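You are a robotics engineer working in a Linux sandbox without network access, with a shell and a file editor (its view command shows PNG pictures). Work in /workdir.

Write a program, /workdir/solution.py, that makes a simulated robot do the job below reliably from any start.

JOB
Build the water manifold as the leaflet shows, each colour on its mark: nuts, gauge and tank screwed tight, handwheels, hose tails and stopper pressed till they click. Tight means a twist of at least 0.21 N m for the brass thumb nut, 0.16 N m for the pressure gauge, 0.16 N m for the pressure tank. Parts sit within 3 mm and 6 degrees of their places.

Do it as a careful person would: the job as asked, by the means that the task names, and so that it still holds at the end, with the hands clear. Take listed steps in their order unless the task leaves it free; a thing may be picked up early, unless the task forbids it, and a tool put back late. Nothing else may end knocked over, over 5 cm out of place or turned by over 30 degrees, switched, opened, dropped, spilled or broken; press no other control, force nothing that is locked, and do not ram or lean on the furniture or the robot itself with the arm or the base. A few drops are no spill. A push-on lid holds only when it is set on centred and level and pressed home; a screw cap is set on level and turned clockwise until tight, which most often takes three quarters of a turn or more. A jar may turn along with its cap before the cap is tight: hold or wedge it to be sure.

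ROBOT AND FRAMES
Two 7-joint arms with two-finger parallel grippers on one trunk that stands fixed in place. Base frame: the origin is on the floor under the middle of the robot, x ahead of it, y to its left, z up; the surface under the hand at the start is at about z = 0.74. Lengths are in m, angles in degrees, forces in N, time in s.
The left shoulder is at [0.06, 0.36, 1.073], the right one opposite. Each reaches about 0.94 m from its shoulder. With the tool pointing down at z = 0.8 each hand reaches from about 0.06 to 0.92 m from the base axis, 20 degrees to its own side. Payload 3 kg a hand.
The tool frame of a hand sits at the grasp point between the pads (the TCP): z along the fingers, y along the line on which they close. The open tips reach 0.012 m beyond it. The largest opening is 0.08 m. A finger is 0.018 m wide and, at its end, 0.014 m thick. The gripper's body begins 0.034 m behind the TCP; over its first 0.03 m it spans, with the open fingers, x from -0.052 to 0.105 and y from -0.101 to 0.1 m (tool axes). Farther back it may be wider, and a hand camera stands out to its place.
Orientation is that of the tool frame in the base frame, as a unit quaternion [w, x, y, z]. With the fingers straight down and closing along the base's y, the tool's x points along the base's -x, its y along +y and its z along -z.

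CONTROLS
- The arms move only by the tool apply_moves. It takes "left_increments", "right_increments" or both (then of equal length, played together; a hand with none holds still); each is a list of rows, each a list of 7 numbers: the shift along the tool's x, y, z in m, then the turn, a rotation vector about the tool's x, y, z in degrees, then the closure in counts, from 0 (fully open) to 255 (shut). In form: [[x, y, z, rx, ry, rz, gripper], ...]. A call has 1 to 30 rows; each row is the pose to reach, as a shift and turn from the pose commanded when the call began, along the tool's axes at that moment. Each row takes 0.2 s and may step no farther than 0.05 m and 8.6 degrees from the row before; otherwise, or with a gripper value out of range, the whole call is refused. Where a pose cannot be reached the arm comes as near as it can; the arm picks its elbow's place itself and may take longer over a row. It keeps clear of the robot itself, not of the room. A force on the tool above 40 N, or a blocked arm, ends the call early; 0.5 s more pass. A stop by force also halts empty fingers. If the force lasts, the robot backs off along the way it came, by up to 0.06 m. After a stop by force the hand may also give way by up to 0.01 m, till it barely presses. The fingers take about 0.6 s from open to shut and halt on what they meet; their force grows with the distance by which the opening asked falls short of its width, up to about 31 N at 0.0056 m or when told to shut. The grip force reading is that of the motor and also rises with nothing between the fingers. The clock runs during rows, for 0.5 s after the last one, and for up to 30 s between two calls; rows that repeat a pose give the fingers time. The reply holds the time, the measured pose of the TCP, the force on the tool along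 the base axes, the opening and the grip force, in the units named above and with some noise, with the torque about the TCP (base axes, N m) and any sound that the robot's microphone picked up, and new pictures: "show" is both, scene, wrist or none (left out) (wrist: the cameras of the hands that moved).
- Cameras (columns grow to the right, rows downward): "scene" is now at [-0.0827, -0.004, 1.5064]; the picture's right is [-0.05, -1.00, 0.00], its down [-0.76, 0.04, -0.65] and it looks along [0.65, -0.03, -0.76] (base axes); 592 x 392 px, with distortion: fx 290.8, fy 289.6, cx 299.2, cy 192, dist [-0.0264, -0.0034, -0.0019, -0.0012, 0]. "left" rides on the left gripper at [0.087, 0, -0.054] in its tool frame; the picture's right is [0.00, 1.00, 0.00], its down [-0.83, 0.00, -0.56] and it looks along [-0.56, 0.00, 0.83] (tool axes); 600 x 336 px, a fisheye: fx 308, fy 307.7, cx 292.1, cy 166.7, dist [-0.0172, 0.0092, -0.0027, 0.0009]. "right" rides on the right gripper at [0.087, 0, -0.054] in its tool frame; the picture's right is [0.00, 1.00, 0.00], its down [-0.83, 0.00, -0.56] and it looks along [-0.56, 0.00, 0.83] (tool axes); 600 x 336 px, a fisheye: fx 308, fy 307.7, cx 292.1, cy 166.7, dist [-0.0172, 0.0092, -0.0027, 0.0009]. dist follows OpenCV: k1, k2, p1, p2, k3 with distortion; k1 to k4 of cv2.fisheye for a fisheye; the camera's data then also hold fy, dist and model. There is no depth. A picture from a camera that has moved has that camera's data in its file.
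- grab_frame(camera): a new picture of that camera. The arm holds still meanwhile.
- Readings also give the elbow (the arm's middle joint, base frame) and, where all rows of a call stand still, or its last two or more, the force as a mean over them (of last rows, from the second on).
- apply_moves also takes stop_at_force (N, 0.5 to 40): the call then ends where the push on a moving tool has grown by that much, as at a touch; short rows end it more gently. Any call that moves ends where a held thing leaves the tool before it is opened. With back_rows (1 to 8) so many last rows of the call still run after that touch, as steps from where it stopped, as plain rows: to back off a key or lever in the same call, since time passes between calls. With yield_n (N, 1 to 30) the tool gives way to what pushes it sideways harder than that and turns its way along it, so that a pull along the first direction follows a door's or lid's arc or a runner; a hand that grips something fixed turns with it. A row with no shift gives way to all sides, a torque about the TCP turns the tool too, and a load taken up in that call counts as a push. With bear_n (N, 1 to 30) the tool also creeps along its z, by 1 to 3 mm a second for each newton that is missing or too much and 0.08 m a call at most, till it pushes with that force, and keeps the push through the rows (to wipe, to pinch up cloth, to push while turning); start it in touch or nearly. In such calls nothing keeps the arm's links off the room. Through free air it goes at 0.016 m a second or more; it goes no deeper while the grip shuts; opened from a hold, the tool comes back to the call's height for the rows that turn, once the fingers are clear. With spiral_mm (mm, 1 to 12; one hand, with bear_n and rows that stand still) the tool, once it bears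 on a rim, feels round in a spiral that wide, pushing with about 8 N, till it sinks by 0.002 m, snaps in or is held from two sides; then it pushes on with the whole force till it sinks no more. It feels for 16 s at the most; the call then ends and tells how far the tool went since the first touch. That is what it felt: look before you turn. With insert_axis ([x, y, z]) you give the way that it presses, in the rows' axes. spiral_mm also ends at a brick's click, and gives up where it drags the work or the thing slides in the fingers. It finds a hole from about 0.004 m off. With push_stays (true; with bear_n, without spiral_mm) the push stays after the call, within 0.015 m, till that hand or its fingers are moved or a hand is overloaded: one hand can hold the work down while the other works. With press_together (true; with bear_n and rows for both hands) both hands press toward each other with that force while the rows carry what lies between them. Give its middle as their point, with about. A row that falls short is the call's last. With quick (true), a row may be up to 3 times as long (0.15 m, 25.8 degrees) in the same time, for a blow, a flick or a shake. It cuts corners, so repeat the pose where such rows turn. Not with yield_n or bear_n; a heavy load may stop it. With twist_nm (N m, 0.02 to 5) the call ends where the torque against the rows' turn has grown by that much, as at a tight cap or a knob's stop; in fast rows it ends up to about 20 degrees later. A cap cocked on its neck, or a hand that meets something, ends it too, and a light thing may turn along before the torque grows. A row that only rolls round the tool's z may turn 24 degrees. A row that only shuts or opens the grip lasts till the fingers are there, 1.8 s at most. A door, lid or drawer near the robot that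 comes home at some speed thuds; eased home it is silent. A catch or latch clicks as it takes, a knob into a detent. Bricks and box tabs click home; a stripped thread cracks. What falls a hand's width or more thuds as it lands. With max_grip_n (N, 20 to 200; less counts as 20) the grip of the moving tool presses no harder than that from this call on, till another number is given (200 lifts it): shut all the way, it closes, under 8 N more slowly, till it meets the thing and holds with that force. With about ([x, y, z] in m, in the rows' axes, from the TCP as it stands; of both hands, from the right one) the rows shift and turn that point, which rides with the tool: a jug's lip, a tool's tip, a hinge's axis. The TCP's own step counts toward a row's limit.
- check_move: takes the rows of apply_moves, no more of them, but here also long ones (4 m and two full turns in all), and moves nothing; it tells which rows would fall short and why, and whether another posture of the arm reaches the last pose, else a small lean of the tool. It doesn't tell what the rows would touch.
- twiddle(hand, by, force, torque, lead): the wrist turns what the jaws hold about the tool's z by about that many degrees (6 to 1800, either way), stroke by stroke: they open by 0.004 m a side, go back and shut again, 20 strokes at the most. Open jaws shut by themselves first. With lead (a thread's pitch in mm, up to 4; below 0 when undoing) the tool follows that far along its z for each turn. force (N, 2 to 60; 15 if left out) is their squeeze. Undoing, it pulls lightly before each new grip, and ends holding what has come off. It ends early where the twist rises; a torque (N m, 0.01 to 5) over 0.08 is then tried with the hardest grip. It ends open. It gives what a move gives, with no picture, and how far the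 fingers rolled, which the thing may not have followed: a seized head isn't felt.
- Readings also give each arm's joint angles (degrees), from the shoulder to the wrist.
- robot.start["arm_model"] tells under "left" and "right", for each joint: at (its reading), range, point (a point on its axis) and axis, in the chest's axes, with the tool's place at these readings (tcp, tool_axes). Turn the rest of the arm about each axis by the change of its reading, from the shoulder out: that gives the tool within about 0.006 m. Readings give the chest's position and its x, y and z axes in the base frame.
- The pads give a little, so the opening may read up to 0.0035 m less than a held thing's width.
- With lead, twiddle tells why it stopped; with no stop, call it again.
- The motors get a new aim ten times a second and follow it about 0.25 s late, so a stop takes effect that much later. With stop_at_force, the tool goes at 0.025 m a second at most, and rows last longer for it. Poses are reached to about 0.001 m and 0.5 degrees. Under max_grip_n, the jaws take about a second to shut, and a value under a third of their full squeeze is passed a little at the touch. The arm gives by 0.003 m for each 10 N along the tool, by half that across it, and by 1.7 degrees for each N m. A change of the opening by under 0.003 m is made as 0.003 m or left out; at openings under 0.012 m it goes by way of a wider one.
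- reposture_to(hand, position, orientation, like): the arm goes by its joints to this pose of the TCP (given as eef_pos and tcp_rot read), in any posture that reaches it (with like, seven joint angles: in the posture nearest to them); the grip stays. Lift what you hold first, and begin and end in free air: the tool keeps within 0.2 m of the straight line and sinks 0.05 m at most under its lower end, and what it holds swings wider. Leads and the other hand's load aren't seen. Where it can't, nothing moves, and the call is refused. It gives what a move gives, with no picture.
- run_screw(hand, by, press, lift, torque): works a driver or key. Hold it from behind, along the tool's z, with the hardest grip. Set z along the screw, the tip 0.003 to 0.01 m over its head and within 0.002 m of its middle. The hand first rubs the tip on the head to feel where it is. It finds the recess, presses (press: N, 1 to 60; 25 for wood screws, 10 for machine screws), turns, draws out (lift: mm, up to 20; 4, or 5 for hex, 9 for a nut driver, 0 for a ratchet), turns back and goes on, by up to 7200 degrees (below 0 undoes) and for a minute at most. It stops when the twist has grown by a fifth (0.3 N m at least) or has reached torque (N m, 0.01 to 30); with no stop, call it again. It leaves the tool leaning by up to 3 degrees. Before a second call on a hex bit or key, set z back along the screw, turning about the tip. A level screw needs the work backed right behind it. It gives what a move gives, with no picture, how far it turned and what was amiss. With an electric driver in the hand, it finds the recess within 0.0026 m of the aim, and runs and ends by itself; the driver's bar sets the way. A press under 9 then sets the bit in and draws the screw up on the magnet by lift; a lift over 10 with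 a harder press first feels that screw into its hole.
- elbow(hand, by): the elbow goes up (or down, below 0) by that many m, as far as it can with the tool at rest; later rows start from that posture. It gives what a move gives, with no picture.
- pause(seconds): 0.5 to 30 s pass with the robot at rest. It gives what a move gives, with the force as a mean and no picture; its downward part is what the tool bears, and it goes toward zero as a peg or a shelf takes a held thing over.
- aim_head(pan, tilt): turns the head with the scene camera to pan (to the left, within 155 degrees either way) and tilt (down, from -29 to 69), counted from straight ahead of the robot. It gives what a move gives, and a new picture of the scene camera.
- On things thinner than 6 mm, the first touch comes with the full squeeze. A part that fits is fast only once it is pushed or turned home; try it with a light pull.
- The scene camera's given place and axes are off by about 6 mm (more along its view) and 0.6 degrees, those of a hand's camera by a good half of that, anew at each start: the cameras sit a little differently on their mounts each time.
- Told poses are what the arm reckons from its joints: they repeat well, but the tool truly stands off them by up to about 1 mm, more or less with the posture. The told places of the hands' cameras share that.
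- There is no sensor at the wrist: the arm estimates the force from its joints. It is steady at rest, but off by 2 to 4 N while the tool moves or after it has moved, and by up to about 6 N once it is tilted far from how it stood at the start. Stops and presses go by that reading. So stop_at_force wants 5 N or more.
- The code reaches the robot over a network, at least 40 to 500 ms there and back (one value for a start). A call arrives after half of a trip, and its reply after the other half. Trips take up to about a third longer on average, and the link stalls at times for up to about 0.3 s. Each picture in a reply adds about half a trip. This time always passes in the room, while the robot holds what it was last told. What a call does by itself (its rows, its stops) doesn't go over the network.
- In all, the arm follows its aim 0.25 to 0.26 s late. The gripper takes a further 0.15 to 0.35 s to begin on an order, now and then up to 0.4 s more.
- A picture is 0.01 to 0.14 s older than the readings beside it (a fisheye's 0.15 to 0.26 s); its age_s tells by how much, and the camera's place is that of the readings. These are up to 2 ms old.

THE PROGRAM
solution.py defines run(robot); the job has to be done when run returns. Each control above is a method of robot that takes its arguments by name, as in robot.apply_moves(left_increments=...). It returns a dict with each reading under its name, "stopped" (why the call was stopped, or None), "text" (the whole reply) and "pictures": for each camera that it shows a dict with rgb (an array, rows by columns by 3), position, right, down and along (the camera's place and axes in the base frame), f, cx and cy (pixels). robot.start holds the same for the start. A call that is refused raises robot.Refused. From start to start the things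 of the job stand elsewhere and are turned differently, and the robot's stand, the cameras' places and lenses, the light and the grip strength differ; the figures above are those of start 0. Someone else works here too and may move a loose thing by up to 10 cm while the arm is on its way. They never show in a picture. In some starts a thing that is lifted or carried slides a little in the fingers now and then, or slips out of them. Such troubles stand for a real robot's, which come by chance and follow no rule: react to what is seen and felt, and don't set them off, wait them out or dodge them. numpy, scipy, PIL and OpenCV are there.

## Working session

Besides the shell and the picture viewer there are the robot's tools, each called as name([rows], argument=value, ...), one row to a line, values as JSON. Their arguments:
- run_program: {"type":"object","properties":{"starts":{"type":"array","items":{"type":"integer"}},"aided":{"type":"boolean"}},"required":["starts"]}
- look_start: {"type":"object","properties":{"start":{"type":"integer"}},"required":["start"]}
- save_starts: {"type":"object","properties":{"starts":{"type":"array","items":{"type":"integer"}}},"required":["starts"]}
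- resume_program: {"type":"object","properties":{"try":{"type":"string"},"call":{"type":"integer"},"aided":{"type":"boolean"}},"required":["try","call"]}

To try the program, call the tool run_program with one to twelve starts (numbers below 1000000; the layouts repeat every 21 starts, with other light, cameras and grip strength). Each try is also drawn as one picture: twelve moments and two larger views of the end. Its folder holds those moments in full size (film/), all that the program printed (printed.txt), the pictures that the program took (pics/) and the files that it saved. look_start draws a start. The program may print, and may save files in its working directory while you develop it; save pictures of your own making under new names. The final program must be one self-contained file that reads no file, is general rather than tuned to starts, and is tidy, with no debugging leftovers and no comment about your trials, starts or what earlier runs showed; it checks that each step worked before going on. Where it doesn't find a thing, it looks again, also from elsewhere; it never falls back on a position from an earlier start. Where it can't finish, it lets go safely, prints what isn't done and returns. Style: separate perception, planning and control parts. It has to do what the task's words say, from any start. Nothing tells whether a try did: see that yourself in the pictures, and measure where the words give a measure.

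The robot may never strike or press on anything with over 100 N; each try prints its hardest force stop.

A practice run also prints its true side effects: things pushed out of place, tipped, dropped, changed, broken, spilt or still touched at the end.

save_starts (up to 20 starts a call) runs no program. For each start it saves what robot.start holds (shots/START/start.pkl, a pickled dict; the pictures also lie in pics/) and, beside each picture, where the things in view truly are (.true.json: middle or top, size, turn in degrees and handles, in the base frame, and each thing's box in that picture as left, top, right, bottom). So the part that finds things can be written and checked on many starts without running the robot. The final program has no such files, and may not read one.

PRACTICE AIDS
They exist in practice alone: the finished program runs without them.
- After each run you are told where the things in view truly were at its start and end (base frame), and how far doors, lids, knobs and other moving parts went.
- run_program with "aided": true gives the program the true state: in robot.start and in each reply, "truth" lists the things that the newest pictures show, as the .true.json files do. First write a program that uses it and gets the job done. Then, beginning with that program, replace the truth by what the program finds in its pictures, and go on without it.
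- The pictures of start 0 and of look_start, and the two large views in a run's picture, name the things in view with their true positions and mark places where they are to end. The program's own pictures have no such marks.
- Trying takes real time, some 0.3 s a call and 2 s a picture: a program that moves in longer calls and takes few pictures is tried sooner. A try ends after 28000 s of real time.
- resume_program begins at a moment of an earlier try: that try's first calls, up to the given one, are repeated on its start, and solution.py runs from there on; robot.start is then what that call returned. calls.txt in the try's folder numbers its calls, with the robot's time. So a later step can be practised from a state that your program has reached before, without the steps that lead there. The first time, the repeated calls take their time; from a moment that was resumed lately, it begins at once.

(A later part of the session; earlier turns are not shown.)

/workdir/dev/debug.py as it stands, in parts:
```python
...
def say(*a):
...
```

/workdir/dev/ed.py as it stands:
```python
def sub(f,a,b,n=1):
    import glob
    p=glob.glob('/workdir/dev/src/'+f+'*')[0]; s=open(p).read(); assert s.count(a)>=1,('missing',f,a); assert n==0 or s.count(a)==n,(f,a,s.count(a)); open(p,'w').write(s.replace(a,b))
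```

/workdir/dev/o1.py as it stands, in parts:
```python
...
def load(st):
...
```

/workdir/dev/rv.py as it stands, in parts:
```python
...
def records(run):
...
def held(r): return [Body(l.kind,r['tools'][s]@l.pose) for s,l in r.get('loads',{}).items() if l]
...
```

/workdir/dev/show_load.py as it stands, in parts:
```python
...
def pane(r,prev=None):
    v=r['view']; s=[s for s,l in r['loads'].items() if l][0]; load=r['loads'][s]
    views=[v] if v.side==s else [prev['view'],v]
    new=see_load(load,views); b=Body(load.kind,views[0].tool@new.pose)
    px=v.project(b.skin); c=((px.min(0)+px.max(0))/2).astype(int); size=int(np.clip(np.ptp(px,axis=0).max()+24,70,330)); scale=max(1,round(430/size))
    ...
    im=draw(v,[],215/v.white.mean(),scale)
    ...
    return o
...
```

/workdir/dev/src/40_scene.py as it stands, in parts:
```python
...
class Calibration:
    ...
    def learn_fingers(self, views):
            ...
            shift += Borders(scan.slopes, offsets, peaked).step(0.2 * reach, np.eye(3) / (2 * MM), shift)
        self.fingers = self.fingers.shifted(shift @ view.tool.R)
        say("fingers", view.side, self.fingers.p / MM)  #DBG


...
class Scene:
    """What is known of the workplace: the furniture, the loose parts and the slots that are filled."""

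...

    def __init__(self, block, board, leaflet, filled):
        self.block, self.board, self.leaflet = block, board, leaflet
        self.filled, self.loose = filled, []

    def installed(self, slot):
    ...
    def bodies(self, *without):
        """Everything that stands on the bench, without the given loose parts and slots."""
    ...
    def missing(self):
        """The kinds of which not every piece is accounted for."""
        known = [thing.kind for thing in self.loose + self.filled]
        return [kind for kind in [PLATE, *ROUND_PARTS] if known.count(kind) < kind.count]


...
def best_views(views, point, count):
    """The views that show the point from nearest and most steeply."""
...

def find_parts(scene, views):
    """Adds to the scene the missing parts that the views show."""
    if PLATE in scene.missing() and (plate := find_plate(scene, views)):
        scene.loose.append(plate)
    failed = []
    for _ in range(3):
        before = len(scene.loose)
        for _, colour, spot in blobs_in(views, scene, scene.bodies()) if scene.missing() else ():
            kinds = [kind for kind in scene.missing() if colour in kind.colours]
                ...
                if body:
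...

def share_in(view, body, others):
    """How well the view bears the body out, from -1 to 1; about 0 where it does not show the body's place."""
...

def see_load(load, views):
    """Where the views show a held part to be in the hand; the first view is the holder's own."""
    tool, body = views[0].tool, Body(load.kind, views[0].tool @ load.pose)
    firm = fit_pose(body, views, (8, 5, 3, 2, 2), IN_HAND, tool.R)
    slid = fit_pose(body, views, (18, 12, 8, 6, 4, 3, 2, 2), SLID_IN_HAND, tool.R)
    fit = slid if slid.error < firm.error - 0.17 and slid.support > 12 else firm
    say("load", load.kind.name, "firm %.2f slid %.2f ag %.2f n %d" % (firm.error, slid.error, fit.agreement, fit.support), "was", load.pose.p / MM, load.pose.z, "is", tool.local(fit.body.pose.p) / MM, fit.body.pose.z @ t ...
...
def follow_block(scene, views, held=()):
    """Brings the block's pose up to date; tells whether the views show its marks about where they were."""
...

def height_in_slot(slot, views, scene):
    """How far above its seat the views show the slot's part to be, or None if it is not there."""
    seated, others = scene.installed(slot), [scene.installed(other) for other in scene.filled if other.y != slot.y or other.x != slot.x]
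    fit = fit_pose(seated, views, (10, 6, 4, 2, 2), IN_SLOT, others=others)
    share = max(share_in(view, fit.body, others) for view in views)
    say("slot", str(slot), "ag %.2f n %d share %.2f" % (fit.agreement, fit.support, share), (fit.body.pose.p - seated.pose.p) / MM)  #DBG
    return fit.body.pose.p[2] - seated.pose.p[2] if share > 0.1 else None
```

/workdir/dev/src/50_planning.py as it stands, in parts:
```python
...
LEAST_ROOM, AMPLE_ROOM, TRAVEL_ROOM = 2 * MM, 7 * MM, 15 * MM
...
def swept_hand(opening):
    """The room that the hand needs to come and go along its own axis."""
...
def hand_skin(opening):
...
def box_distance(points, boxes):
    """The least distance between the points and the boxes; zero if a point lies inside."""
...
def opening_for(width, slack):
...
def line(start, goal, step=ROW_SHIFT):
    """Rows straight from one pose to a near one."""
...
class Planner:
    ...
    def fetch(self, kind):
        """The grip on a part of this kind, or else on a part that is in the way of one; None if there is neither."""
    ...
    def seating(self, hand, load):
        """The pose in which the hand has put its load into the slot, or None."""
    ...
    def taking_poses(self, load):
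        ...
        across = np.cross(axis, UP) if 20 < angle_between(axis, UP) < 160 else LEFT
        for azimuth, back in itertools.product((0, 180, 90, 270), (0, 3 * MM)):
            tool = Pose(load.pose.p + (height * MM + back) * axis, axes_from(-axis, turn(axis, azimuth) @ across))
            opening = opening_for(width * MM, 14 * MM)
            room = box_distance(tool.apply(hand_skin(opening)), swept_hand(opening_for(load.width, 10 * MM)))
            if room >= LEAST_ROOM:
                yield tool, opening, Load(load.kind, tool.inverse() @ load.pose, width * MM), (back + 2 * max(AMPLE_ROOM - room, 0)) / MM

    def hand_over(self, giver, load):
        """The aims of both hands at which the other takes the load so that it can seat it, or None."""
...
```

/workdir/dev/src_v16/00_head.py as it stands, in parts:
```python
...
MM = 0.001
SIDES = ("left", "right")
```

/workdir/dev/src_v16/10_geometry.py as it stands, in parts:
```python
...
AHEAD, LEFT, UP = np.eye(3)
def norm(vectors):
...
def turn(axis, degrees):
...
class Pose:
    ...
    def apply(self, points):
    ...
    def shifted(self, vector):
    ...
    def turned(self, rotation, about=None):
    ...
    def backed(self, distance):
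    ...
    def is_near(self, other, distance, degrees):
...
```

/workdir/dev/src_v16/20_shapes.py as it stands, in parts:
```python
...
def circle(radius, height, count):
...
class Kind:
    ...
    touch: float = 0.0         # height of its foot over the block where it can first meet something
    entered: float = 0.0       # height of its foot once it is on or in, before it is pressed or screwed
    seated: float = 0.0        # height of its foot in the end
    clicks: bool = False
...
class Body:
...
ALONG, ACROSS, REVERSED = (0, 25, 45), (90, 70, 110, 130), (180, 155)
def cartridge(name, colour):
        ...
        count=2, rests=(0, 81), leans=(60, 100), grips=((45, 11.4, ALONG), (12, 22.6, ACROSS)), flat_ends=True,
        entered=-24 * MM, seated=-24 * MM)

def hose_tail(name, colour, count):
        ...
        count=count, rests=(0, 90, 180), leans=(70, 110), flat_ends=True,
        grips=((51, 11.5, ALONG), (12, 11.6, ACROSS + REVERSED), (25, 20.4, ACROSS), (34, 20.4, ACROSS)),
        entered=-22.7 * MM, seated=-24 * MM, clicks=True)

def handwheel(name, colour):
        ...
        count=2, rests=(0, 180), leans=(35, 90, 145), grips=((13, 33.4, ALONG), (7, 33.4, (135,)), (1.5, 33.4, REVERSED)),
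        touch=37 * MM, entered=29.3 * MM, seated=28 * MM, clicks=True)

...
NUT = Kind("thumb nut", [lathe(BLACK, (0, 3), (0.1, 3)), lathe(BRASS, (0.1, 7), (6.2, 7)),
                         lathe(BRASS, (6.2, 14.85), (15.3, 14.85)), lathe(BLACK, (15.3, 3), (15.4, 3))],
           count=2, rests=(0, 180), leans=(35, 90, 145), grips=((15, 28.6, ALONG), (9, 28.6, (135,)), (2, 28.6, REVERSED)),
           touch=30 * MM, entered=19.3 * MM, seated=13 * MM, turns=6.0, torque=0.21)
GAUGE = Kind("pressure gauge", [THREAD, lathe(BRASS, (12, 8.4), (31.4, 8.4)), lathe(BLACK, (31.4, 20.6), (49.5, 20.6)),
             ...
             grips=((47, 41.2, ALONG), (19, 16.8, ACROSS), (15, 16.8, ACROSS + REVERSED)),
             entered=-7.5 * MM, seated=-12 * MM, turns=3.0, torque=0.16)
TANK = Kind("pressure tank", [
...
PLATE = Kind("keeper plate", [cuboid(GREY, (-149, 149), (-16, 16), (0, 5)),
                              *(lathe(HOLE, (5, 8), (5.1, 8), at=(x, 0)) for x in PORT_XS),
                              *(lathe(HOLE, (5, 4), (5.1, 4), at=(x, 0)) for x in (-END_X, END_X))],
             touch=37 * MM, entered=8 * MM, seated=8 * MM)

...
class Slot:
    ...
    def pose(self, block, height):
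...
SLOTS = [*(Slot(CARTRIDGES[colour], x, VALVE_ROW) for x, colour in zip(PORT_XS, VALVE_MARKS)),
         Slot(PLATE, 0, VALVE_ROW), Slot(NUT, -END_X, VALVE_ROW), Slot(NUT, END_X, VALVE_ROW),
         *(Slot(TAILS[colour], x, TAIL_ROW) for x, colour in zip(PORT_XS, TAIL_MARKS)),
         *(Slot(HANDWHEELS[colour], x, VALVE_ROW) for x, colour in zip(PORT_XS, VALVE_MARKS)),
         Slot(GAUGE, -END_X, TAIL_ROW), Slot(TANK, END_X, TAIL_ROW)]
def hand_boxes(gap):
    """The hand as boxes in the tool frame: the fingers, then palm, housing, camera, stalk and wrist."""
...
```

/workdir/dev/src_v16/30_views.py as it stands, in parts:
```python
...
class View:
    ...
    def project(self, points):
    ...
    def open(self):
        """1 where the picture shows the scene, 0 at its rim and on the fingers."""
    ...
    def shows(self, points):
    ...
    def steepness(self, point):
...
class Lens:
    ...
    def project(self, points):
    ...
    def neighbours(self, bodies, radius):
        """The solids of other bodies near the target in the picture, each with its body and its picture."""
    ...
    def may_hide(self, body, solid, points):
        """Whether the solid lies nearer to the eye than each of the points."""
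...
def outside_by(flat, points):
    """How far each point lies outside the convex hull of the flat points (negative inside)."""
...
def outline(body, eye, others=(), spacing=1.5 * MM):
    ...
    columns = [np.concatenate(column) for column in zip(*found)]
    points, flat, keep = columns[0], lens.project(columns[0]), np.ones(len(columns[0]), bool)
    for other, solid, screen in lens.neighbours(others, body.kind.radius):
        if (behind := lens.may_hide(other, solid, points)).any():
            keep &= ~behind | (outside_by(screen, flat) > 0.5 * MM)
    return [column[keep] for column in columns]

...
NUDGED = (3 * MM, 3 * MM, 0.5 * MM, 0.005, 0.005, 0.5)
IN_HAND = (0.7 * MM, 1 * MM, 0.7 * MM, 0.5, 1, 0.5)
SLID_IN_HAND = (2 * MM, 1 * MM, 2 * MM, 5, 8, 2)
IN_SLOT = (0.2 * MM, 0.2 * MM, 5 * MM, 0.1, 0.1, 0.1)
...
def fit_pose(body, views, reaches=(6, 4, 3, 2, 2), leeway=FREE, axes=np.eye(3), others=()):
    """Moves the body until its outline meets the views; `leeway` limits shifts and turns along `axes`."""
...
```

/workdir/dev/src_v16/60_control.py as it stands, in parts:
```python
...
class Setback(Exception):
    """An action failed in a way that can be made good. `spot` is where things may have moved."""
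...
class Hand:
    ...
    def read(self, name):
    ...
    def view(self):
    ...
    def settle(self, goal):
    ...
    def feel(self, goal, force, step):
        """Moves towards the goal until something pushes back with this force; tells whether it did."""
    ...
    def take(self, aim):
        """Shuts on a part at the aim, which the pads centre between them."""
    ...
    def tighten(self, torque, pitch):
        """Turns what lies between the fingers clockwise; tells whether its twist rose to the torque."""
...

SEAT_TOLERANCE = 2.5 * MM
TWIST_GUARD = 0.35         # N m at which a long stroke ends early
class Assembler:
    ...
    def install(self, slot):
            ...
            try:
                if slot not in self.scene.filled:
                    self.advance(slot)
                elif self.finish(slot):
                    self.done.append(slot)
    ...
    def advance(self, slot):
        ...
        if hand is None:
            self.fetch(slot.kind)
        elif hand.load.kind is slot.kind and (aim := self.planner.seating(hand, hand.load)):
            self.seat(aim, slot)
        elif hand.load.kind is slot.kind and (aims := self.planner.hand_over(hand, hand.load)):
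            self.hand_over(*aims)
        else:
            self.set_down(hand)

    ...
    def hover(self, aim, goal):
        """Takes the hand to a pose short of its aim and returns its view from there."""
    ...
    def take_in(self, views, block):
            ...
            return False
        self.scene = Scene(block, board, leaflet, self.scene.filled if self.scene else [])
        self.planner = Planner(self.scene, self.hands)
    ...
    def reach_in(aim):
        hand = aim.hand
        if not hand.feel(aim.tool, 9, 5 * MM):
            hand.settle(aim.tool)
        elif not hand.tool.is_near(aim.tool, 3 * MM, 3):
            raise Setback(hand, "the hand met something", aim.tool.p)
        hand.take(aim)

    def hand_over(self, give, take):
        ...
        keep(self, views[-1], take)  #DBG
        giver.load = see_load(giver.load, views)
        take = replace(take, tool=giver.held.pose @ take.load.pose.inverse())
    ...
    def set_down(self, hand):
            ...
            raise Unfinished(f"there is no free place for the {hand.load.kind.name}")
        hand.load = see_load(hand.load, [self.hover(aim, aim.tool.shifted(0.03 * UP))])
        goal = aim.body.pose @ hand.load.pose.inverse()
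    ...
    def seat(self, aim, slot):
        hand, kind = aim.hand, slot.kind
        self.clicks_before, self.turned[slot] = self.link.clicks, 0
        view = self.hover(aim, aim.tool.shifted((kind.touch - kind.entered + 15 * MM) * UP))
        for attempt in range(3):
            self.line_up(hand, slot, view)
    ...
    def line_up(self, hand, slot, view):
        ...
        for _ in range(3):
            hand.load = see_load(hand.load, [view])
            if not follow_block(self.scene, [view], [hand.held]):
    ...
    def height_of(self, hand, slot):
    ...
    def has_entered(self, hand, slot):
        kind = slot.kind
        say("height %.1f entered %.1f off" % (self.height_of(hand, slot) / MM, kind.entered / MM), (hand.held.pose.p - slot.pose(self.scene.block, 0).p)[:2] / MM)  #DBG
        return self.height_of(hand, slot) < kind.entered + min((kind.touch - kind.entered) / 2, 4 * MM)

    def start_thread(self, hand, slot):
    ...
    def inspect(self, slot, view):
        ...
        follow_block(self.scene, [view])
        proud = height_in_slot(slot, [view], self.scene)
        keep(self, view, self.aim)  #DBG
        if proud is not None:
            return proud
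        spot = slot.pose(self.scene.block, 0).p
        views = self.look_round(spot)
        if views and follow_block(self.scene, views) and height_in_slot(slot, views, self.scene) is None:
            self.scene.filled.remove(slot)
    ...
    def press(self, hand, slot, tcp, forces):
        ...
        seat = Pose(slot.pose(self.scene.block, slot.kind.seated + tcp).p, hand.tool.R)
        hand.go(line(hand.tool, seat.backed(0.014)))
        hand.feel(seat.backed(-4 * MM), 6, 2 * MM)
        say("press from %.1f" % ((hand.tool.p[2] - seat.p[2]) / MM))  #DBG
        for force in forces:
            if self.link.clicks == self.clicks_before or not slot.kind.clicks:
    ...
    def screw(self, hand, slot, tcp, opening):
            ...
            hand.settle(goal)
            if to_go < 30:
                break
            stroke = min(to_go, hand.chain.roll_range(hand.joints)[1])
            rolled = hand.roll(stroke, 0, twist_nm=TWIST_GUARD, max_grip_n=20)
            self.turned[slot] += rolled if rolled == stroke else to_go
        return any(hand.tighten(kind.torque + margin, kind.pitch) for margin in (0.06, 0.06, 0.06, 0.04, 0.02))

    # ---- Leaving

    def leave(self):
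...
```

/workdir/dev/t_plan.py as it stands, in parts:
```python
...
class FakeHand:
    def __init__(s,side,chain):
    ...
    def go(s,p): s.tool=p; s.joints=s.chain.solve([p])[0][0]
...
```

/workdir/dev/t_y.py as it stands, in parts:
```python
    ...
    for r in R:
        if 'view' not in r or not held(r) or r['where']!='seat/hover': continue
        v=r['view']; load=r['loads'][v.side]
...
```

```bash
cd /workdir; cat > /tmp/e2.py <<'EOF'
exec(open('/workdir/dev/ed.py').read())
# fingers: the pads have play along y
sub('40','''        self.fingers = self.fingers.shifted(shift @ view.tool.R)
''','''        self.fingers = self.fingers.shifted(shift @ view.tool.R * [1, 0, 1])   # along y the fingers have play
''')
sub('30','''IN_HAND = (0.7 * MM, 1 * MM, 0.7 * MM, 0.5, 1, 0.5)
SLID_IN_HAND = (2 * MM, 1 * MM, 2 * MM, 5, 8, 2)''','''IN_HAND = (0.7 * MM, 2 * MM, 0.7 * MM, 0.5, 1, 0.5)
SLID_IN_HAND = (2 * MM, 2 * MM, 2 * MM, 5, 8, 2)''')
sub('30','''    points, flat, keep = columns[0], lens.project(columns[0]), np.ones(len(columns[0]), bool)
    for other, solid, screen in lens.neighbours(others, body.kind.radius):
        if (behind := lens.may_hide(other, solid, points)).any():
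            keep &= ~behind | (outside_by(screen, flat) > 0.5 * MM)
''','''    points, _, within, beyond = columns
    flat, keep = lens.project(points), np.ones(len(points), bool)
    for other, solid, screen in lens.neighbours(others, body.kind.radius):
        lost = lens.may_hide(other, solid, points) | (within == solid.colour) & (beyond < 0)   # behind it, or before its like
        if lost.any():
            keep &= ~lost | (outside_by(screen, flat) > 0.5 * MM)
''')
sub('40','''def see_load(load, views):
    """Where the views show a held part to be in the hand; the first view is the holder's own."""
    tool, body = views[0].tool, Body(load.kind, views[0].tool @ load.pose)
    firm = fit_pose(body, views, (8, 5, 3, 2, 2), IN_HAND, tool.R)
    slid = fit_pose(body, views, (18, 12, 8, 6, 4, 3, 2, 2), SLID_IN_HAND, tool.R)
''','''def see_load(load, views, scene):
    """Where the views show a held part to be in the hand; the first view is the holder's own."""
    tool, body, others = views[0].tool, Body(load.kind, views[0].tool @ load.pose), scene.bodies()
    firm = fit_pose(body, views, (8, 5, 3, 2, 2), IN_HAND, tool.R, others)
    slid = fit_pose(body, views, (18, 12, 8, 6, 4, 3, 2, 2), SLID_IN_HAND, tool.R, others)
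    if min(firm.agreement, slid.agreement) < 0.35 and max(firm.agreement, slid.agreement) < 0.6:
        starts = [Body(body.kind, body.pose.turned(turn(tool.y, angle), tool.p).shifted(-sag * UP))
                  for angle, sag in itertools.product((-24, -12, 0, 12, 24), (0, 8 * MM))]
        likeliest = max(starts, key=lambda start: sum(share_in(view, start, []) for view in views))
        other = fit_pose(likeliest, views, (12, 8, 6, 4, 3, 2, 2), SLID_IN_HAND, tool.R, others)
        slid = min(slid, other, key=lambda fit: fit.error)
''')
sub('60','see_load(giver.load, views)','see_load(giver.load, views, self.scene)')
sub('60','see_load(hand.load, [self.hover(aim, aim.tool.shifted(0.03 * UP))])','see_load(hand.load, [self.hover(aim, aim.tool.shifted(0.03 * UP))], self.scene)')
sub('60','see_load(hand.load, [view])','see_load(hand.load, [view], self.scene)')
EOF
python3 /tmp/e2.py; sed -i 's/new=see_load(load,views)/new=see_load(load,views,r["scene"])/' dev/show_load.py; cat dev/lib.py | head -50; python3 - <<'EOF'
exec(open('/workdir/dev/rv.py').read().split("if __name__")[0])
R=records('017_start5'); r=[r for r in R if r['call']==240][0]; print([t for t in r['truth'] if 'tail' in t['name'] or 'block' in t['name']])
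EOF
```

```text
import glob,pickle,time,sys,os
VERBOSE=[False]
def say(*a):
    if VERBOSE[0]: print(*a)
def keep(*a,**k): pass
for f in sorted(glob.glob('/workdir/dev/src/*.py')): exec(compile(open(f).read(),f,'exec'))
sys.path.insert(0,'/workdir')
from sheet import sheet
STARTS=(0,1,3,4,5,6,7,9,10,13,15,16)
def told(r,s): return Pose(r[s+'_eef_pos'],Rotation.from_quat(r[s+'_tcp_rot'],scalar_first=True).as_matrix())
def mkview(r,s): return View(r['pictures'][s],s,np.radians(r[s+'_joint angles']),told(r,s),r[s+'_finger_gap'])
def dataset(st,run='006'):
    L=pickle.load(open(f'/workdir/runs/{run}_start{st}/log.pkl','rb'))
    return L,[mkview(r,s) for r in L[1:] for s in r.get('pictures',{})]
def draw(view,bodies,gain=1.0,scale=1,colour=(0,255,0)):
    im=cv2.resize(np.clip(view.rgb[:,:,::-1]*float(gain),0,255).astype(np.uint8),None,fx=scale,fy=scale,interpolation=cv2.INTER_CUBIC)
    for b in bodies:
        if view.pose.local(b.centre)[2]<0.02: continue
        for u,v in (view.project(outline(b,view.pose.p,spacing=0.0015)[0])+0.5)*scale-0.5:
            if 0<=u<im.shape[1]-1 and 0<=v<im.shape[0]-1: im[int(round(v)),int(round(u))]=colour
    return im
COL=np.array([[0,0,255],[255,0,0],[0,255,255],[0,0,0],[255,255,255],[0,0,0],[80,130,190],[40,110,60],[0,0,0]],float)
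def classes(odds):
    p=(odds+1)/2; p[...,GREY]=0; p[...,HOLE]=0; p[...,WOOD]*=1-p[...,BLACK]; p[...,BENCH]*=1-p[...,BLACK]
    return np.clip(p@COL*(np.abs(odds).sum(-1,keepdims=True)>0)+128*(np.abs(odds).sum(-1,keepdims=True)==0),0,255).astype(np.uint8)
def calset(st):
    L,V=dataset(st); P,x=pickle.load(open(f'/workdir/dev/cal{st}.pkl','rb'))
    for v,(p,R) in zip(V,P): v.tool=Pose(p,R)@v.told.inverse()@v.told_tool; v.pose=Pose(p,R)
    B=flat_pose(x[12:15],np.degrees(x[15])); pts=B.apply([[x*MM,0.003,0] for x in range(-140,141,10)])
    for side in SIDES:
        W=np.median(np.vstack([sample(v.rgb,v.project(pts[None]))[0][v.shows(pts)] for v in V if v.side==side and v.steepness(B.p)<50]),0)
        for v in V:
            if v.side==side: v.white=W
    return L,V,B
np.set_printoptions(precision=2,suppress=True,linewidth=200)
def chains(S):
    chest=Pose(S['chest position'],np.transpose(S['chest axes'])); return {k:Chain(S['arm_model'][k],chest) for k in SIDES}
def calset(st,run='006'):
    L,V=dataset(st,run); C={k:Calibration(c) for k,c in chains(L[0]).items()}
    f=f'/workdir/dev/cache_{run}_{st}.pkl'
    if not os.path.exists(f):
        pose=find_block([V[0],V[9]]); B=calibrate(C,[v for v in V if norm(v.pose.p-pose.p)<0.36],pose).body.pose
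        pickle.dump(({k:(c.errors,c.white) for k,c in C.items()},B.p,B.R),open(f,'wb'))
    d,p,R=pickle.load(open(f,'rb'))
    for k in SIDES: C[k].errors,C[k].white=d[k]
    for v in V: v.calibrate(C[v.side])
    return L,V,Pose(p,R),C
TN={'cartridge':'cartridge','tail':'tail','handwheel':'handwheel','stopper':'stopper','nut':'nut','plate':'plate'}
def versus(b,T):
    k=b.kind.name.split()[-1]; c=[t for t in T if k in t['name']]
[{'name': 'manifold block', 'centre': [0.516, 0.01, 0.789], 'size': [0.368, 0.14, 0.08], 'yaw': -90.0, 'tilt': 0, 'foot_top_z': [0.749, 0.829]}, {'name': 'hose tail', 'centre': [0.547, 0.085, 0.847], 'size': [0.021, 0.021, 0.062], 'yaw': 167.0, 'tilt': 1, 'foot_top_z': [0.815, 0.878]}, {'name': 'hose tail', 'centre': [0.314, -0.385, 0.751], 'size': [0.021, 0.021, 0.062], 'yaw': 130.0, 'tilt': 98, 'foot_top_z': [0.732, 0.77]}, {'name': 'hose tail', 'centre': [0.319, 0.085, 0.751], 'size': [0.021, 0.021, 0.062], 'yaw': 113.0, 'tilt': 79, 'foot_top_z': [0.733, 0.769]}]
```

```bash
cd /workdir; export OMP_NUM_THREADS=1; cat > dev/t_load.py <<'EOF'
"""t_load.py RUN...: in-hand fits versus the truth"""
exec(open('/workdir/dev/rv.py').read().split("if __name__")[0])
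import re
E={}
for run in sys.argv[1:]:
    R=records(run); fy={m[0]:float(m[1].split()[1]) for m in re.findall(r'fingers (left|right) \[([^\]]*)\]',open(f'/workdir/runs/{run}/log.txt').read())}
    if int(run[:3])>17: fy={k:0 for k in SIDES}
    for i,r in enumerate(R):
        if 'view' not in r or not held(r) or r['where'] not in('seat/hover','advance/hand_over','set_down/hover'): continue
        v=r['view']; s=[s for s,l in r['loads'].items() if l][0]; load=r['loads'][s]
        views=[v] if v.side==s else [R[i-1]['view'],v]
        load=replace(load,pose=load.pose.shifted(-fy.get(s,0)*MM*LEFT))
        new=see_load(load,views,r['scene']); b=Body(load.kind,views[0].tool@new.pose); b0=Body(load.kind,views[0].tool@load.pose)
        k=load.kind.name.split()[-1]; c=[t for t in r['truth'] if k in t['name']]
        if not c: continue
        t=min(c,key=lambda t:norm(b.centre-t['centre'])); d=(b.centre-t['centre'])*1000; d0=(b0.centre-t['centre'])*1000
        if norm(d)>40: continue
        E.setdefault((k,len(views)),[]).append(np.r_[d@views[0].tool.R,b.tilt-t['tilt']])
        if norm(d)>2.5 or abs(b.tilt-t['tilt'])>3: print(run,r['call'],r['where'],k,'kept' if new is load else '','err',(d@views[0].tool.R).round(1),'before',(d0@views[0].tool.R).round(1),'tilt %.0f (before %.0f) true %.0f'%(b.tilt,b0.tilt,t['tilt']))
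for k,e in sorted(E.items()): print(k,len(e),'mean',np.mean(e,0).round(1),'sd',np.std(e,0).round(1))
EOF
time python3 dev/t_load.py 017_start0 017_start5 017_start6 017_start8 017_start9 017_start17
```

```text
017_start0 117 seat/hover plate  err [ 1.9 -1.6  0.5] before [ 2.1 -0.5  0.4] tilt 1 (before 0) true 0
017_start0 136 seat/hover nut  err [0.4 3.  0.8] before [0.4 2.8 0.6] tilt 1 (before 1) true 0
017_start0 182 seat/hover nut  err [ 1.9 -1.6  1.3] before [2.5 0.1 1.8] tilt 1 (before 0) true 2
017_start0 285 seat/hover tail  err [-0.2  2.5  0.4] before [-0.1  1.4  0.7] tilt 0 (before 0) true 0
017_start0 396 seat/hover handwheel  err [-0.2  1.9  0.2] before [-0.7  1.8 -0.4] tilt 1 (before 0) true 6
017_start0 437 seat/hover handwheel  err [ 2.2 -1.2  0.5] before [ 2.8 -0.3  1.1] tilt 1 (before 0) true 0
017_start6 129 seat/hover plate  err [ 2.   1.8 -0.1] before [ 1.9  2.1 -0.6] tilt 1 (before 0) true 0
017_start6 149 seat/hover nut  err [0.9 2.3 0.9] before [1.8 0.8 1.7] tilt 0 (before 0) true 0
017_start6 201 seat/hover nut  err [1.  1.2 2.3] before [1.  1.  1.8] tilt 2 (before 0) true 9
017_start6 255 advance/hand_over tail  err [ 1.2  2.4 -0.8] before [0.6 2.3 0.3] tilt 45 (before 45) true 45
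017_start6 285 advance/hand_over tail  err [ 1.   2.4 -0.2] before [-0.6  1.7  1. ] tilt 45 (before 44) true 46
017_start6 424 seat/hover handwheel  err [ 4.  -1.4 -2.6] before [ 3.5  0.2 -4. ] tilt 0 (before 0) true 2
017_start8 68 seat/hover cartridge  err [-0.9  2.5 -0. ] before [-0.8  2.4  0.2] tilt 0 (before 0) true 0
017_start8 99 seat/hover cartridge  err [ 2.6 -0.6 -0.3] before [3.2 1.2 0.1] tilt 0 (before 0) true 0
017_start8 116 seat/hover cartridge  err [ 2.6 -0.   0.2] before [3.2 1.7 0.7] tilt 0 (before 0) true 1
017_start8 152 seat/hover nut  err [ 2.2 -1.2  0.8] before [2.4 0.5 0.9] tilt 1 (before 0) true 0
017_start8 246 advance/hand_over tail  err [-0.7  3.2  2.5] before [-0.2  2.7  2.4] tilt 56 (before 55) true 55
017_start8 302 seat/hover tail  err [0.2 2.2 1.6] before [0.5 2.6 2.5] tilt 0 (before 0) true 1
017_start8 373 set_down/hover stopper  err [ 0.3 -1.9  0.7] before [ 1.  -0.7  1.9] tilt 80 (before 79) true 83
017_start8 388 advance/hand_over stopper kept err [ 4.5  1.5 -0.1] before [ 4.5  1.5 -0.1] tilt 40 (before 40) true 40
017_start8 397 seat/hover stopper kept err [-3.3 -0.3  4.1] before [-3.3 -0.3  4.1] tilt 0 (before 0) true 1
017_start8 416 seat/hover handwheel  err [-2.1  1.7  0.1] before [-1.7  0.8  0.3] tilt 0 (before 0) true 0
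017_start8 435 seat/hover handwheel  err [ 4.  -1.   0.2] before [ 2.5 -1.2  1.1] tilt 10 (before 0) true 7
017_start9 313 advance/hand_over tail  err [-1.2 -3.2 -0.2] before [-0.8  0.   0.8] tilt 35 (before 35) true 35
017_start9 343 advance/hand_over tail  err [ 2.6  1.5 -0.1] before [ 0.5  0.3 -0.3] tilt 54 (before 55) true 54
017_start9 362 advance/hand_over tail  err [2.3 2.3 0.2] before [2.1 2.7 0.6] tilt 60 (before 60) true 60
017_start9 372 seat/hover tail  err [ 1.2 -0.5 -1.6] before [ -3.   -1.8 -12.3] tilt 18 (before 1) true 3
017_start9 416 advance/hand_over stopper  err [1.9 0.5 1.8] before [ 5.1  0.7 -1.3] tilt 46 (before 45) true 47
017_start9 425 seat/hover stopper  err [-1.9  1.   1.7] before [-1.5  0.3  1.9] tilt 1 (before 0) true 1
017_start9 507 seat/hover handwheel  err [ 2.5 -0.3 -1.4] before [ 3.   0.5 -1.2] tilt 1 (before 0) true 4
017_start17 58 seat/hover cartridge  err [-0.1  3.1  0.8] before [-0.2  2.6  0.6] tilt 0 (before 0) true 0
017_start17 72 seat/hover cartridge  err [0.9 2.4 0.7] before [0.8 1.7 0.6] tilt 1 (before 0) true 1
017_start17 88 seat/hover cartridge  err [2.6 0.3 1.2] before [2.3 0.3 1.1] tilt 0 (before 0) true 0
017_start17 147 seat/hover nut  err [ 0.4  3.1 -0.3] before [ 0.4  1.9 -0.3] tilt 0 (before 0) true 0
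017_start17 197 seat/hover nut  err [ 2.4 -2.1  0.9] before [ 2.5 -0.7  0.7] tilt 1 (before 0) true 1
017_start17 249 advance/hand_over tail  err [-1.3  1.9  1.9] before [-1.7  1.1  1.9] tilt 44 (before 45) true 45
017_start17 259 seat/hover tail  err [ 3.3 -0.7 -0.1] before [ 3.3  0.1 -0. ] tilt 0 (before 0) true 1
017_start17 284 advance/hand_over tail  err [0.  2.4 1.7] before [0.3 1.5 0.5] tilt 50 (before 51) true 50
017_start17 350 advance/hand_over stopper  err [-2.8  2.  -1.4] before [-0.   0.7 -1.1] tilt 52 (before 53) true 51
017_start17 358 seat/hover stopper  err [-2.9  0.5  1.9] before [-2.2 -0.1  2.8] tilt 1 (before 0) true 2
017_start17 400 seat/hover handwheel  err [ 2.2  2.8 -1. ] before [ 3.1  1.6 -2. ] tilt 20 (before 0) true 22
('cartridge', 1) 25 mean [ 0.5  0.6  0.3 -0.1] sd [1.3 1.2 0.5 0.5]
('cartridge', 2) 3 mean [ 0.9 -0.8  0.7  1.5] sd [1.1 0.6 1.  0.1]
('handwheel', 1) 20 mean [ 1.   0.2 -0.1 -0.1] sd [1.7 1.2 0.8 1.8]
('nut', 1) 12 mean [ 0.6  0.6  0.8 -0.3] sd [1.2 1.7 0.6 2.1]
('plate', 1) 6 mean [1.  0.3 0.1 0.5] sd [0.9 1.3 0.3 0.5]
('stopper', 1) 7 mean [-1.6  0.1  1.8 -0.9] sd [1.2 1.1 1.1 1.2]
('stopper', 2) 5 mean [ 1.4  0.7  0.5 -0.7] sd [2.4 1.  1.2 1.1]
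('tail', 1) 18 mean [0.8 0.4 0.6 0.4] sd [1.3 1.1 0.8 3.4]
('tail', 2) 19 mean [ 0.1  0.6  0.5 -0.2] sd [1.3 1.7 0.9 0.5]
('tank', 2) 1 mean [ 1.2  1.5 -0.2 -0.5] sd [0. 0. 0. 0.]
real	0m41.280s
user	0m38.772s
sys	0m1.613s
```

```bash
cd /workdir; export OMP_NUM_THREADS=1; python3 - <<'EOF'
exec(open('/workdir/dev/ed.py').read())
sub('30','SLID_IN_HAND = (2 * MM, 2 * MM, 2 * MM, 5, 8, 2)','SLID_IN_HAND = (2 * MM, 2 * MM, 4 * MM, 3, 5, 2)')
s=open('/workdir/dev/t_load.py').read()
s=s.replace("        if norm(d)>40: continue\n","""        if norm(d)>40: continue
        tb=[t for t in r['truth'] if 'block' in t['name']]
        if tb:
            if r['where']=='seat/hover': follow_block(r['scene'],[v],[b])
            e=(r['scene'].block.apply([0,-0.002,-0.01])-tb[0]['centre'])*1000; d-=e; d0-=e
""").replace("norm(d)>2.5","norm(d)>2.6")
open('/workdir/dev/t_load.py','w').write(s)
EOF
python3 dev/t_load.py 017_start0 017_start5 017_start6 017_start8 017_start9 017_start17
```

```text
017_start0 396 seat/hover handwheel  err [ 1.9 -0.3  0.1] before [ 1.4 -0.4 -0.4] tilt 1 (before 0) true 6
017_start5 589 set_down/hover tail  err [-1.5 -0.4  2.7] before [-1.4  1.4  3.3] tilt 1 (before 0) true 1
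017_start6 201 seat/hover nut  err [-1.4  1.8  2. ] before [-1.4  1.6  1.4] tilt 2 (before 0) true 9
017_start6 335 advance/hand_over stopper kept err [1.7 2.3 1.4] before [1.7 2.3 1.4] tilt 39 (before 39) true 41
017_start6 424 seat/hover handwheel  err [ 3.7  0.7 -2.5] before [ 3.2  2.2 -3.9] tilt 0 (before 0) true 2
017_start8 373 set_down/hover stopper  err [-1.1  0.1  0.3] before [-0.3  1.4  1.5] tilt 80 (before 79) true 83
017_start8 388 advance/hand_over stopper kept err [3.2 3.5 0.3] before [3.2 3.5 0.3] tilt 40 (before 40) true 40
017_start8 397 seat/hover stopper kept err [-1.1 -1.2  3.7] before [-1.1 -1.2  3.7] tilt 0 (before 0) true 1
017_start9 313 advance/hand_over tail  err [-1.7 -3.2 -1.1] before [-1.3  0.  -0.1] tilt 35 (before 35) true 35
017_start9 343 advance/hand_over tail  err [ 2.5  0.5 -1.2] before [ 0.4 -0.6 -1.3] tilt 54 (before 55) true 54
017_start9 362 advance/hand_over tail  err [ 2.5  2.5 -0.2] before [2.2 2.9 0.1] tilt 60 (before 60) true 60
017_start9 416 advance/hand_over stopper  err [1.9 1.1 1.6] before [ 5.1  1.2 -1.6] tilt 46 (before 45) true 47
017_start9 425 seat/hover stopper  err [-2.3  1.3  1. ] before [-1.9  0.5  1.1] tilt 1 (before 0) true 1
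017_start9 507 seat/hover handwheel  err [ 0.9 -1.  -1.3] before [ 1.5 -0.1 -1. ] tilt 1 (before 0) true 4
017_start17 108 advance/hand_over cartridge  err [-1.5  0.4  2.3] before [-1.4  2.2  2.4] tilt 42 (before 41) true 41
017_start17 400 seat/hover handwheel  err [ 2.   0.9 -0.5] before [ 3.8 -0.2 -2.5] tilt 17 (before 0) true 22
('cartridge', 1) 25 mean [-0.2  0.  -0.  -0.1] sd [0.6 0.5 0.5 0.5]
('cartridge', 2) 3 mean [-0.   0.2  1.   1.5] sd [1.3 0.6 1.3 0.1]
('handwheel', 1) 20 mean [ 0.   0.2 -0.3 -0.3] sd [1.4 0.6 0.7 1.9]
('nut', 1) 12 mean [-0.3  0.3  0.6 -0.3] sd [0.7 0.6 0.7 2.1]
('plate', 1) 6 mean [ 0.6 -0.1 -0.2  0.5] sd [0.7 0.3 0.3 0.5]
('stopper', 1) 7 mean [-1.   0.2  1.3 -0.9] sd [0.7 1.  1.1 1.2]
('stopper', 2) 5 mean [ 1.1  1.5  0.9 -0.7] sd [1.6 1.2 0.8 1.1]
('tail', 1) 18 mean [-0.6  0.1  0.5 -0.4] sd [1.  0.4 0.7 0.5]
('tail', 2) 19 mean [ 0.1  0.5  0.2 -0.2] sd [1.3 1.2 1.  0.5]
('tank', 2) 1 mean [ 1.3 -0.7  0.3 -0.5] sd [0. 0. 0. 0.]
```

```bash
cd /workdir; export OMP_NUM_THREADS=1; cat > /tmp/e3.py <<'EOF'
exec(open('/workdir/dev/ed.py').read())
sub('40','''def height_in_slot(slot, views, scene):
    """How far above its seat the views show the slot's part to be, or None if it is not there."""
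    seated, others = scene.installed(slot), [scene.installed(other) for other in scene.filled if other.y != slot.y or other.x != slot.x]
    fit = fit_pose(seated, views, (10, 6, 4, 2, 2), IN_SLOT, others=others)
    share = max(share_in(view, fit.body, others) for view in views)
''','''def see_slot(slot, views, scene):
    """How well the views bear out that the slot holds its part, from -1 to 1, and how far above its seat that is."""
    seated, others = scene.installed(slot), [scene.installed(other) for other in scene.filled if (other.x, other.y) != (slot.x, slot.y)]
    starts = [Body(seated.kind, seated.pose.shifted(proud * UP)) for proud in np.arange(0, slot.kind.touch - slot.kind.seated, 6 * MM)]
    start = max(starts, key=lambda start: sum(share_in(view, start, others) for view in views))
    fit = fit_pose(start, views, (10, 6, 4, 2, 2), IN_SLOT, others=others)
    share = np.mean([share_in(view, fit.body, others) for view in views])
''')
sub('40','''    return fit.body.pose.p[2] - seated.pose.p[2] if share > 0.1 else None''','''    return share, fit.body.pose.p[2] - seated.pose.p[2]''')
EOF
python3 /tmp/e3.py; cat > dev/t_slot.py <<'EOF'
exec(open('/workdir/dev/rv.py').read().split("if __name__")[0])
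E={}
for run in sys.argv[1:]:
    for r in records(run):
        S=r['scene']
        if r['where']=='survey' and len(r['views'])>2 or not (r['where']=='survey' or 'inspect' in r['where']): continue
        V=r.get('views') or [r['view']]
        todo=[s for s in SLOTS if s not in S.filled]
        for slot in (S.filled[-1:] if len(V)==1 else [])+[s for s in todo if s.kind not in (PLATE,NUT) and 'wheel' not in s.kind.name or s is todo[0]]:
            p=S.installed(slot).centre
            if not all(v.shows(p+circle(0.02,0,6)).all() and v.steepness(p)<45 and norm(v.pose.p-p)<0.33 for v in V): continue
            sh,h=see_slot(slot,V,S); E.setdefault((slot.kind.name.split()[-1],slot in S.filled),[]).append((sh,h*1000))
for k,e in sorted(E.items()):
    e=np.array(e); print(k,len(e),'share',np.percentile(e[:,0],[0,10,50,90,100]).round(2),'h',np.percentile(e[:,1],[0,10,50,90,100]).round(1))
R=records('017_start5'); r=[r for r in R if r['call']==261][0]; print(see_slot(SLOTS[7],r['views'],r['scene']))
EOF
time python3 dev/t_slot.py 017_start0 017_start6 017_start8 017_start9 017_start17
```

```text
('cartridge', False) 18 share [-0.55 -0.53 -0.41 -0.34 -0.29] h [-5.2 -4.7 -3.9 -0.7  0.4]
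('cartridge', True) 20 share [0.62 0.64 0.7  0.77 0.83] h [-1.6 -1.1 -0.2  0.4  0.7]
('gauge', False) 18 share [-0.73 -0.57 -0.04  0.12  0.44] h [-4.7 -3.4 -0.2  4.8  5.5]
('gauge', True) 10 share [0.47 0.48 0.55 0.88 0.95] h [0.2 0.9 2.7 4.6 4.8]
('handwheel', False) 9 share [-0.98 -0.93 -0.87 -0.77 -0.67] h [-6.1 -3.8  6.   9.9 12.1]
('handwheel', True) 20 share [0.61 0.95 0.97 0.99 1.  ] h [0.4 1.1 1.7 2.6 6.5]
('nut', True) 20 share [0.7  0.75 0.84 0.87 0.92] h [-1.  -0.7  2.7  5.8  6.8]
('plate', False) 4 share [0.32 0.34 0.38 0.42 0.44] h [-2.4 -1.2  4.8 15.4 18.5]
('plate', True) 5 share [0.48 0.5  0.53 0.55 0.56] h [ 2.3  2.9  7.  21.3 23.2]
('stopper', False) 21 share [-0.59  0.4   0.57  0.92  0.94] h [-9.3 -8.1 -5.2 -3.8  8. ]
('stopper', True) 5 share [0.71 0.8  0.97 0.99 0.99] h [-5.5 -3.2  0.3  0.6  0.8]
('tail', False) 51 share [-0.45 -0.18 -0.02  0.1   0.26] h [-13.8  -7.5  -5.7  -4.6  -0. ]
('tail', True) 15 share [0.95 0.97 1.   1.   1.  ] h [-0.2  0.2  0.5  0.9  1. ]
('tank', False) 4 share [-0.94 -0.94 -0.89 -0.85 -0.85] h [-1.2 -0.8  0.5  7.8 10.6]
('tank', True) 12 share [0.65 0.77 0.82 0.84 0.85] h [-0.5 -0.2  0.5  3.8  4.7]
(np.float64(0.9989649570513924), np.float64(0.0008412688657097878))
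real	0m21.596s
user	0m20.426s
sys	0m0.833s
```

```bash
cd /workdir; export OMP_NUM_THREADS=1; cat > /tmp/e4.py <<'EOF'
exec(open('/workdir/dev/ed.py').read())
# shapes
sub('20','''    entered: float = 0.0       # height of its foot once it is on or in, before it is pressed or screwed
''','''    lodged: float = 0.0        # height of its foot from which on it stays by itself
    entered: float = 0.0       # height of its foot once it is on or in, before it is pressed or screwed
''')
sub('20','        entered=-24 * MM, seated=-24 * MM)','        lodged=-10 * MM, entered=-24 * MM, seated=-24 * MM)')
sub('20','entered=-22.7 * MM, seated','lodged=-8 * MM, entered=-22.7 * MM, seated',2)
sub('20','touch=37 * MM, entered=29.3','touch=37 * MM, lodged=33.2 * MM, entered=29.3')
sub('20','touch=30 * MM, entered=19.3','touch=30 * MM, lodged=24 * MM, entered=19.3')
sub('20','entered=-7.5 * MM','lodged=-3.8 * MM, entered=-7.5 * MM',2)
sub('20','touch=37 * MM, entered=8 * MM','touch=37 * MM, lodged=12 * MM, entered=8 * MM')
sub('20','grips=((51, 11.5, ALONG)','grips=((55, 11.5, ALONG)')
sub('40','np.arange(0, slot.kind.touch - slot.kind.seated, 6 * MM)','np.arange(0, slot.kind.lodged - slot.kind.seated, 6 * MM)')
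sub('40','''        self.filled, self.loose = filled, []
''','''        self.filled, self.loose, self.hands = filled, [], hands
''')
sub('40','def __init__(self, block, board, leaflet, filled):','def __init__(self, block, board, leaflet, filled, hands=()):')
sub('40','''        known = [thing.kind for thing in self.loose + self.filled]
''','''        known = [thing.kind for thing in self.loose + self.filled + [hand.load for hand in self.hands if hand.load]]
''')
sub('40','''def find_parts(scene, views):
    """Adds to the scene the missing parts that the views show."""
''','''def find_parts(scene, views):
    """Adds to the scene the missing parts that the views show; one may also have stayed in the slot that is next."""
    slot = next((slot for slot in SLOTS if slot not in scene.filled), None)
    if slot and slot.kind in scene.missing() and slot in scene.tried:
        share, proud = see_slot(slot, best_views(views, scene.installed(slot).centre, 2) or views, scene)
        if share > 0.6 and proud > -2.5 * MM:
            scene.filled.append(slot)
''')
sub('40','''        self.filled, self.loose, self.hands = filled, [], hands
''','''        self.filled, self.tried, self.loose, self.hands = filled, tried, [], hands
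''')
sub('40','def __init__(self, block, board, leaflet, filled, hands=()):','def __init__(self, block, board, leaflet, filled, tried=(), hands=()):')
sub('40','''"""What is known of the workplace: the furniture, the loose parts and the slots that are filled."""''','''"""What is known of the workplace: the furniture, the loose parts and the slots that are filled or were tried."""''')
sub('60','Scene(block, board, leaflet, self.scene.filled if self.scene else [])','Scene(block, board, leaflet, self.scene.filled if self.scene else [], self.turned, self.hands)')
# planning
sub('50','''        for azimuth, back in itertools.product((0, 180, 90, 270), (0, 3 * MM)):
''','''        holder = np.vstack([swept_hand(opening_for(load.width, 10 * MM)), hand_boxes(load.width)])
        for azimuth, back in itertools.product((0, 180, 90, 270), (0, 3 * MM, 6 * MM)):
''')
sub('50','''            room = box_distance(tool.apply(hand_skin(opening)), swept_hand(opening_for(load.width, 10 * MM)))
            if room >= LEAST_ROOM:
''','''            room = box_distance(tool.apply(np.vstack([hand_skin(opening), hand_skin(width * MM)])), holder)
            if room >= 1.5 * LEAST_ROOM and height * MM + back < load.kind.length + 4 * MM:
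''')
# control
sub('60','''                if slot not in self.scene.filled:
                    self.advance(slot)
''','''                if slot not in self.scene.filled or any(hand.load for hand in self.hands):
                    self.advance(slot)
''')
sub('60','''            self.fetch(slot.kind)
        elif hand.load.kind is slot.kind and (aim := self.planner.seating(hand, hand.load)):
            self.seat(aim, slot)
        elif hand.load.kind is slot.kind and (aims := self.planner.hand_over(hand, hand.load)):
            self.hand_over(*aims)
        else:
''','''            return self.fetch(slot.kind)
        wanted = hand.load.kind is slot.kind and slot not in self.scene.filled
        if wanted and (aim := self.planner.seating(hand, hand.load)):
            self.seat(aim, slot)
        elif wanted and (aims := self.planner.hand_over(hand, hand.load)):
            self.hand_over(*aims)
        else:
''')
sub('60','''        if not hand.feel(aim.tool, 9, 5 * MM):
            hand.settle(aim.tool)
        elif not hand.tool.is_near(aim.tool, 3 * MM, 3):
            raise Setback(hand, "the hand met something", aim.tool.p)
        hand.take(aim)
''','''        touched = hand.feel(aim.tool, 8, 5 * MM)
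        if not hand.tool.is_near(aim.tool, 3 * MM if touched else 6 * MM, 3):
            raise Setback(hand, "the hand met something", aim.tool.p)
        if not touched:
            hand.settle(aim.tool)
        hand.take(aim)
''')
sub('60','''        self.clicks_before, self.turned[slot] = self.link.clicks, 0
        view = self.hover(aim, aim.tool.shifted((kind.touch - kind.entered + 15 * MM) * UP))
''','''        view = self.hover(aim, aim.tool.shifted((kind.touch - kind.entered + 22 * MM) * UP))
        self.clicks_before, self.turned[slot] = self.link.clicks, 0
''')
sub('60','''        return self.height_of(hand, slot) < kind.entered + min((kind.touch - kind.entered) / 2, 4 * MM)
''','''        return self.height_of(hand, slot) < kind.lodged
''')
sub('60','''        proud = height_in_slot(slot, [view], self.scene)
        keep(self, view, self.aim)  #DBG
        if proud is not None:
            return proud
''','''        share, proud = see_slot(slot, [view], self.scene)
        keep(self, view, self.aim)  #DBG
        if share > 0.3:
            return proud
''')
sub('60','''height_in_slot(slot, views, self.scene) is None:''','''see_slot(slot, views, self.scene)[0] < 0.3:''')
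sub('60','''        hand.go(line(hand.tool, seat.backed(0.014)))
        hand.feel(seat.backed(-4 * MM), 6, 2 * MM)
        say("press from %.1f" % ((hand.tool.p[2] - seat.p[2]) / MM))  #DBG
''','''        hand.go(line(hand.tool, seat.backed(slot.kind.lodged - slot.kind.seated + 0.01)))
        if not hand.feel(seat.backed(-10 * MM), 6, 2 * MM) and hand.tool.p[2] < seat.p[2] - 6 * MM:
            self.scene.filled.remove(slot)
            self.turned.pop(slot)
            raise Setback(hand, f"the fingers found no {slot.kind.name} in its place", seat.p)
        say("press from %.1f" % ((hand.tool.p[2] - seat.p[2]) / MM))  #DBG
''')
sub('60','''        kind = slot.kind
        while True:
            to_go = 360 * kind.turns - 60 - self.turned[slot]
''','''        kind, stalls = slot.kind, 0
        while True:
            to_go = 360 * kind.turns - 60 - self.turned[slot]
''')
sub('60','''            if to_go < 30:
                break
''','''            if to_go < 30 or stalls > 2:
                break
''')
sub('60','''            self.turned[slot] += rolled if rolled == stroke else to_go
        return any(hand.tighten(kind.torque + margin, kind.pitch) for margin in (0.06, 0.06, 0.06, 0.04, 0.02))
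''','''            self.turned[slot] += rolled
            stalls += rolled != stroke
        margins = (0.06,) * (4 + int(max(to_go, 0) / 180)) + (0.04, 0.02)
        return any(hand.tighten(kind.torque + margin, kind.pitch) for margin in margins)
''')
sub('60','SEAT_TOLERANCE = 2.5 * MM','SEAT_TOLERANCE = 2.8 * MM')
EOF
python3 /tmp/e4.py; grep -n "Scene(" dev/*.py | cut -c1-140; grep -h "slot keeper" runs/017_*/log.txt; cat > /tmp/q.sh <<'EOF'
cd /workdir; export OMP_NUM_THREADS=1
python3 dev/t_plan.py q 0 1 3 4 5 6 7 9 > /tmp/p1.txt 2>&1 &
python3 dev/t_plan.py q 10 13 15 16 11 12 14 2 > /tmp/p2.txt 2>&1; wait
EOF
time bash /tmp/q.sh; cat /tmp/p1.txt /tmp/p2.txt | grep -v "^   path\|^      path" | grep "==\|NO\|rest\|PUSH\|fail\|Error" | cut -c1-260
```

```text
dev/debug.py:42:    s = Scene(scene.block, scene.board, scene.leaflet, list(scene.filled)); s.loose = [Body(b.kind, b.pose) for b in scene.l
dev/e3.py:23:    S=Scene(flat_pose([0.62,-0.18,0.799],-89),flat_pose([0.6,-0.18,0.749],-89),flat_pose([0.84,-0.24,0.74],-82)@Pose(R=turn(AHE
dev/lib.py:63:    return L,V,Scene(B,board,lf,[])
dev/lib.py:66:    P={n:Pose(p,R) for n,p,R in D[-3:]}; S=Scene(P['block'],P['board'],P['leaflet'],[]); S.loose=[Body(K[n],Pose(p,R)) for n,p
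 125   213 slot keeper plate at +0 mm along the block ag 0.31 n 31 share 0.50 [ 0.28  0.1  -0.92]
 138   245 slot keeper plate at +0 mm along the block ag 0.26 n 27 share 0.47 [-0.16 -0.03 -0.31]
 125   229 slot keeper plate at +0 mm along the block ag 0.28 n 27 share 0.50 [ 0.12 -0.16  1.12]
 137   278 slot keeper plate at +0 mm along the block ag 0.22 n 22 share 0.47 [ 0.16 -0.04 -0.11]
 139   263 slot keeper plate at +0 mm along the block ag 0.30 n 31 share 0.50 [ 0.11 -0.06 -0.34]
 173   416 slot keeper plate at +0 mm along the block ag 0.23 n 25 share 0.48 [0.24 0.11 0.79]
Still running in the background as job /tmp/bash_jobs.1000/3bb383b0a48f (pid 6988).
```

```bash
cat /tmp/p1.txt /tmp/p2.txt | cut -c1-260 | head -70; ps aux | grep t_plan | head -3
```

```text
agent     7019  0.0  0.0   4320  2596 ?        S    13:07   0:00 grep t_plan
```

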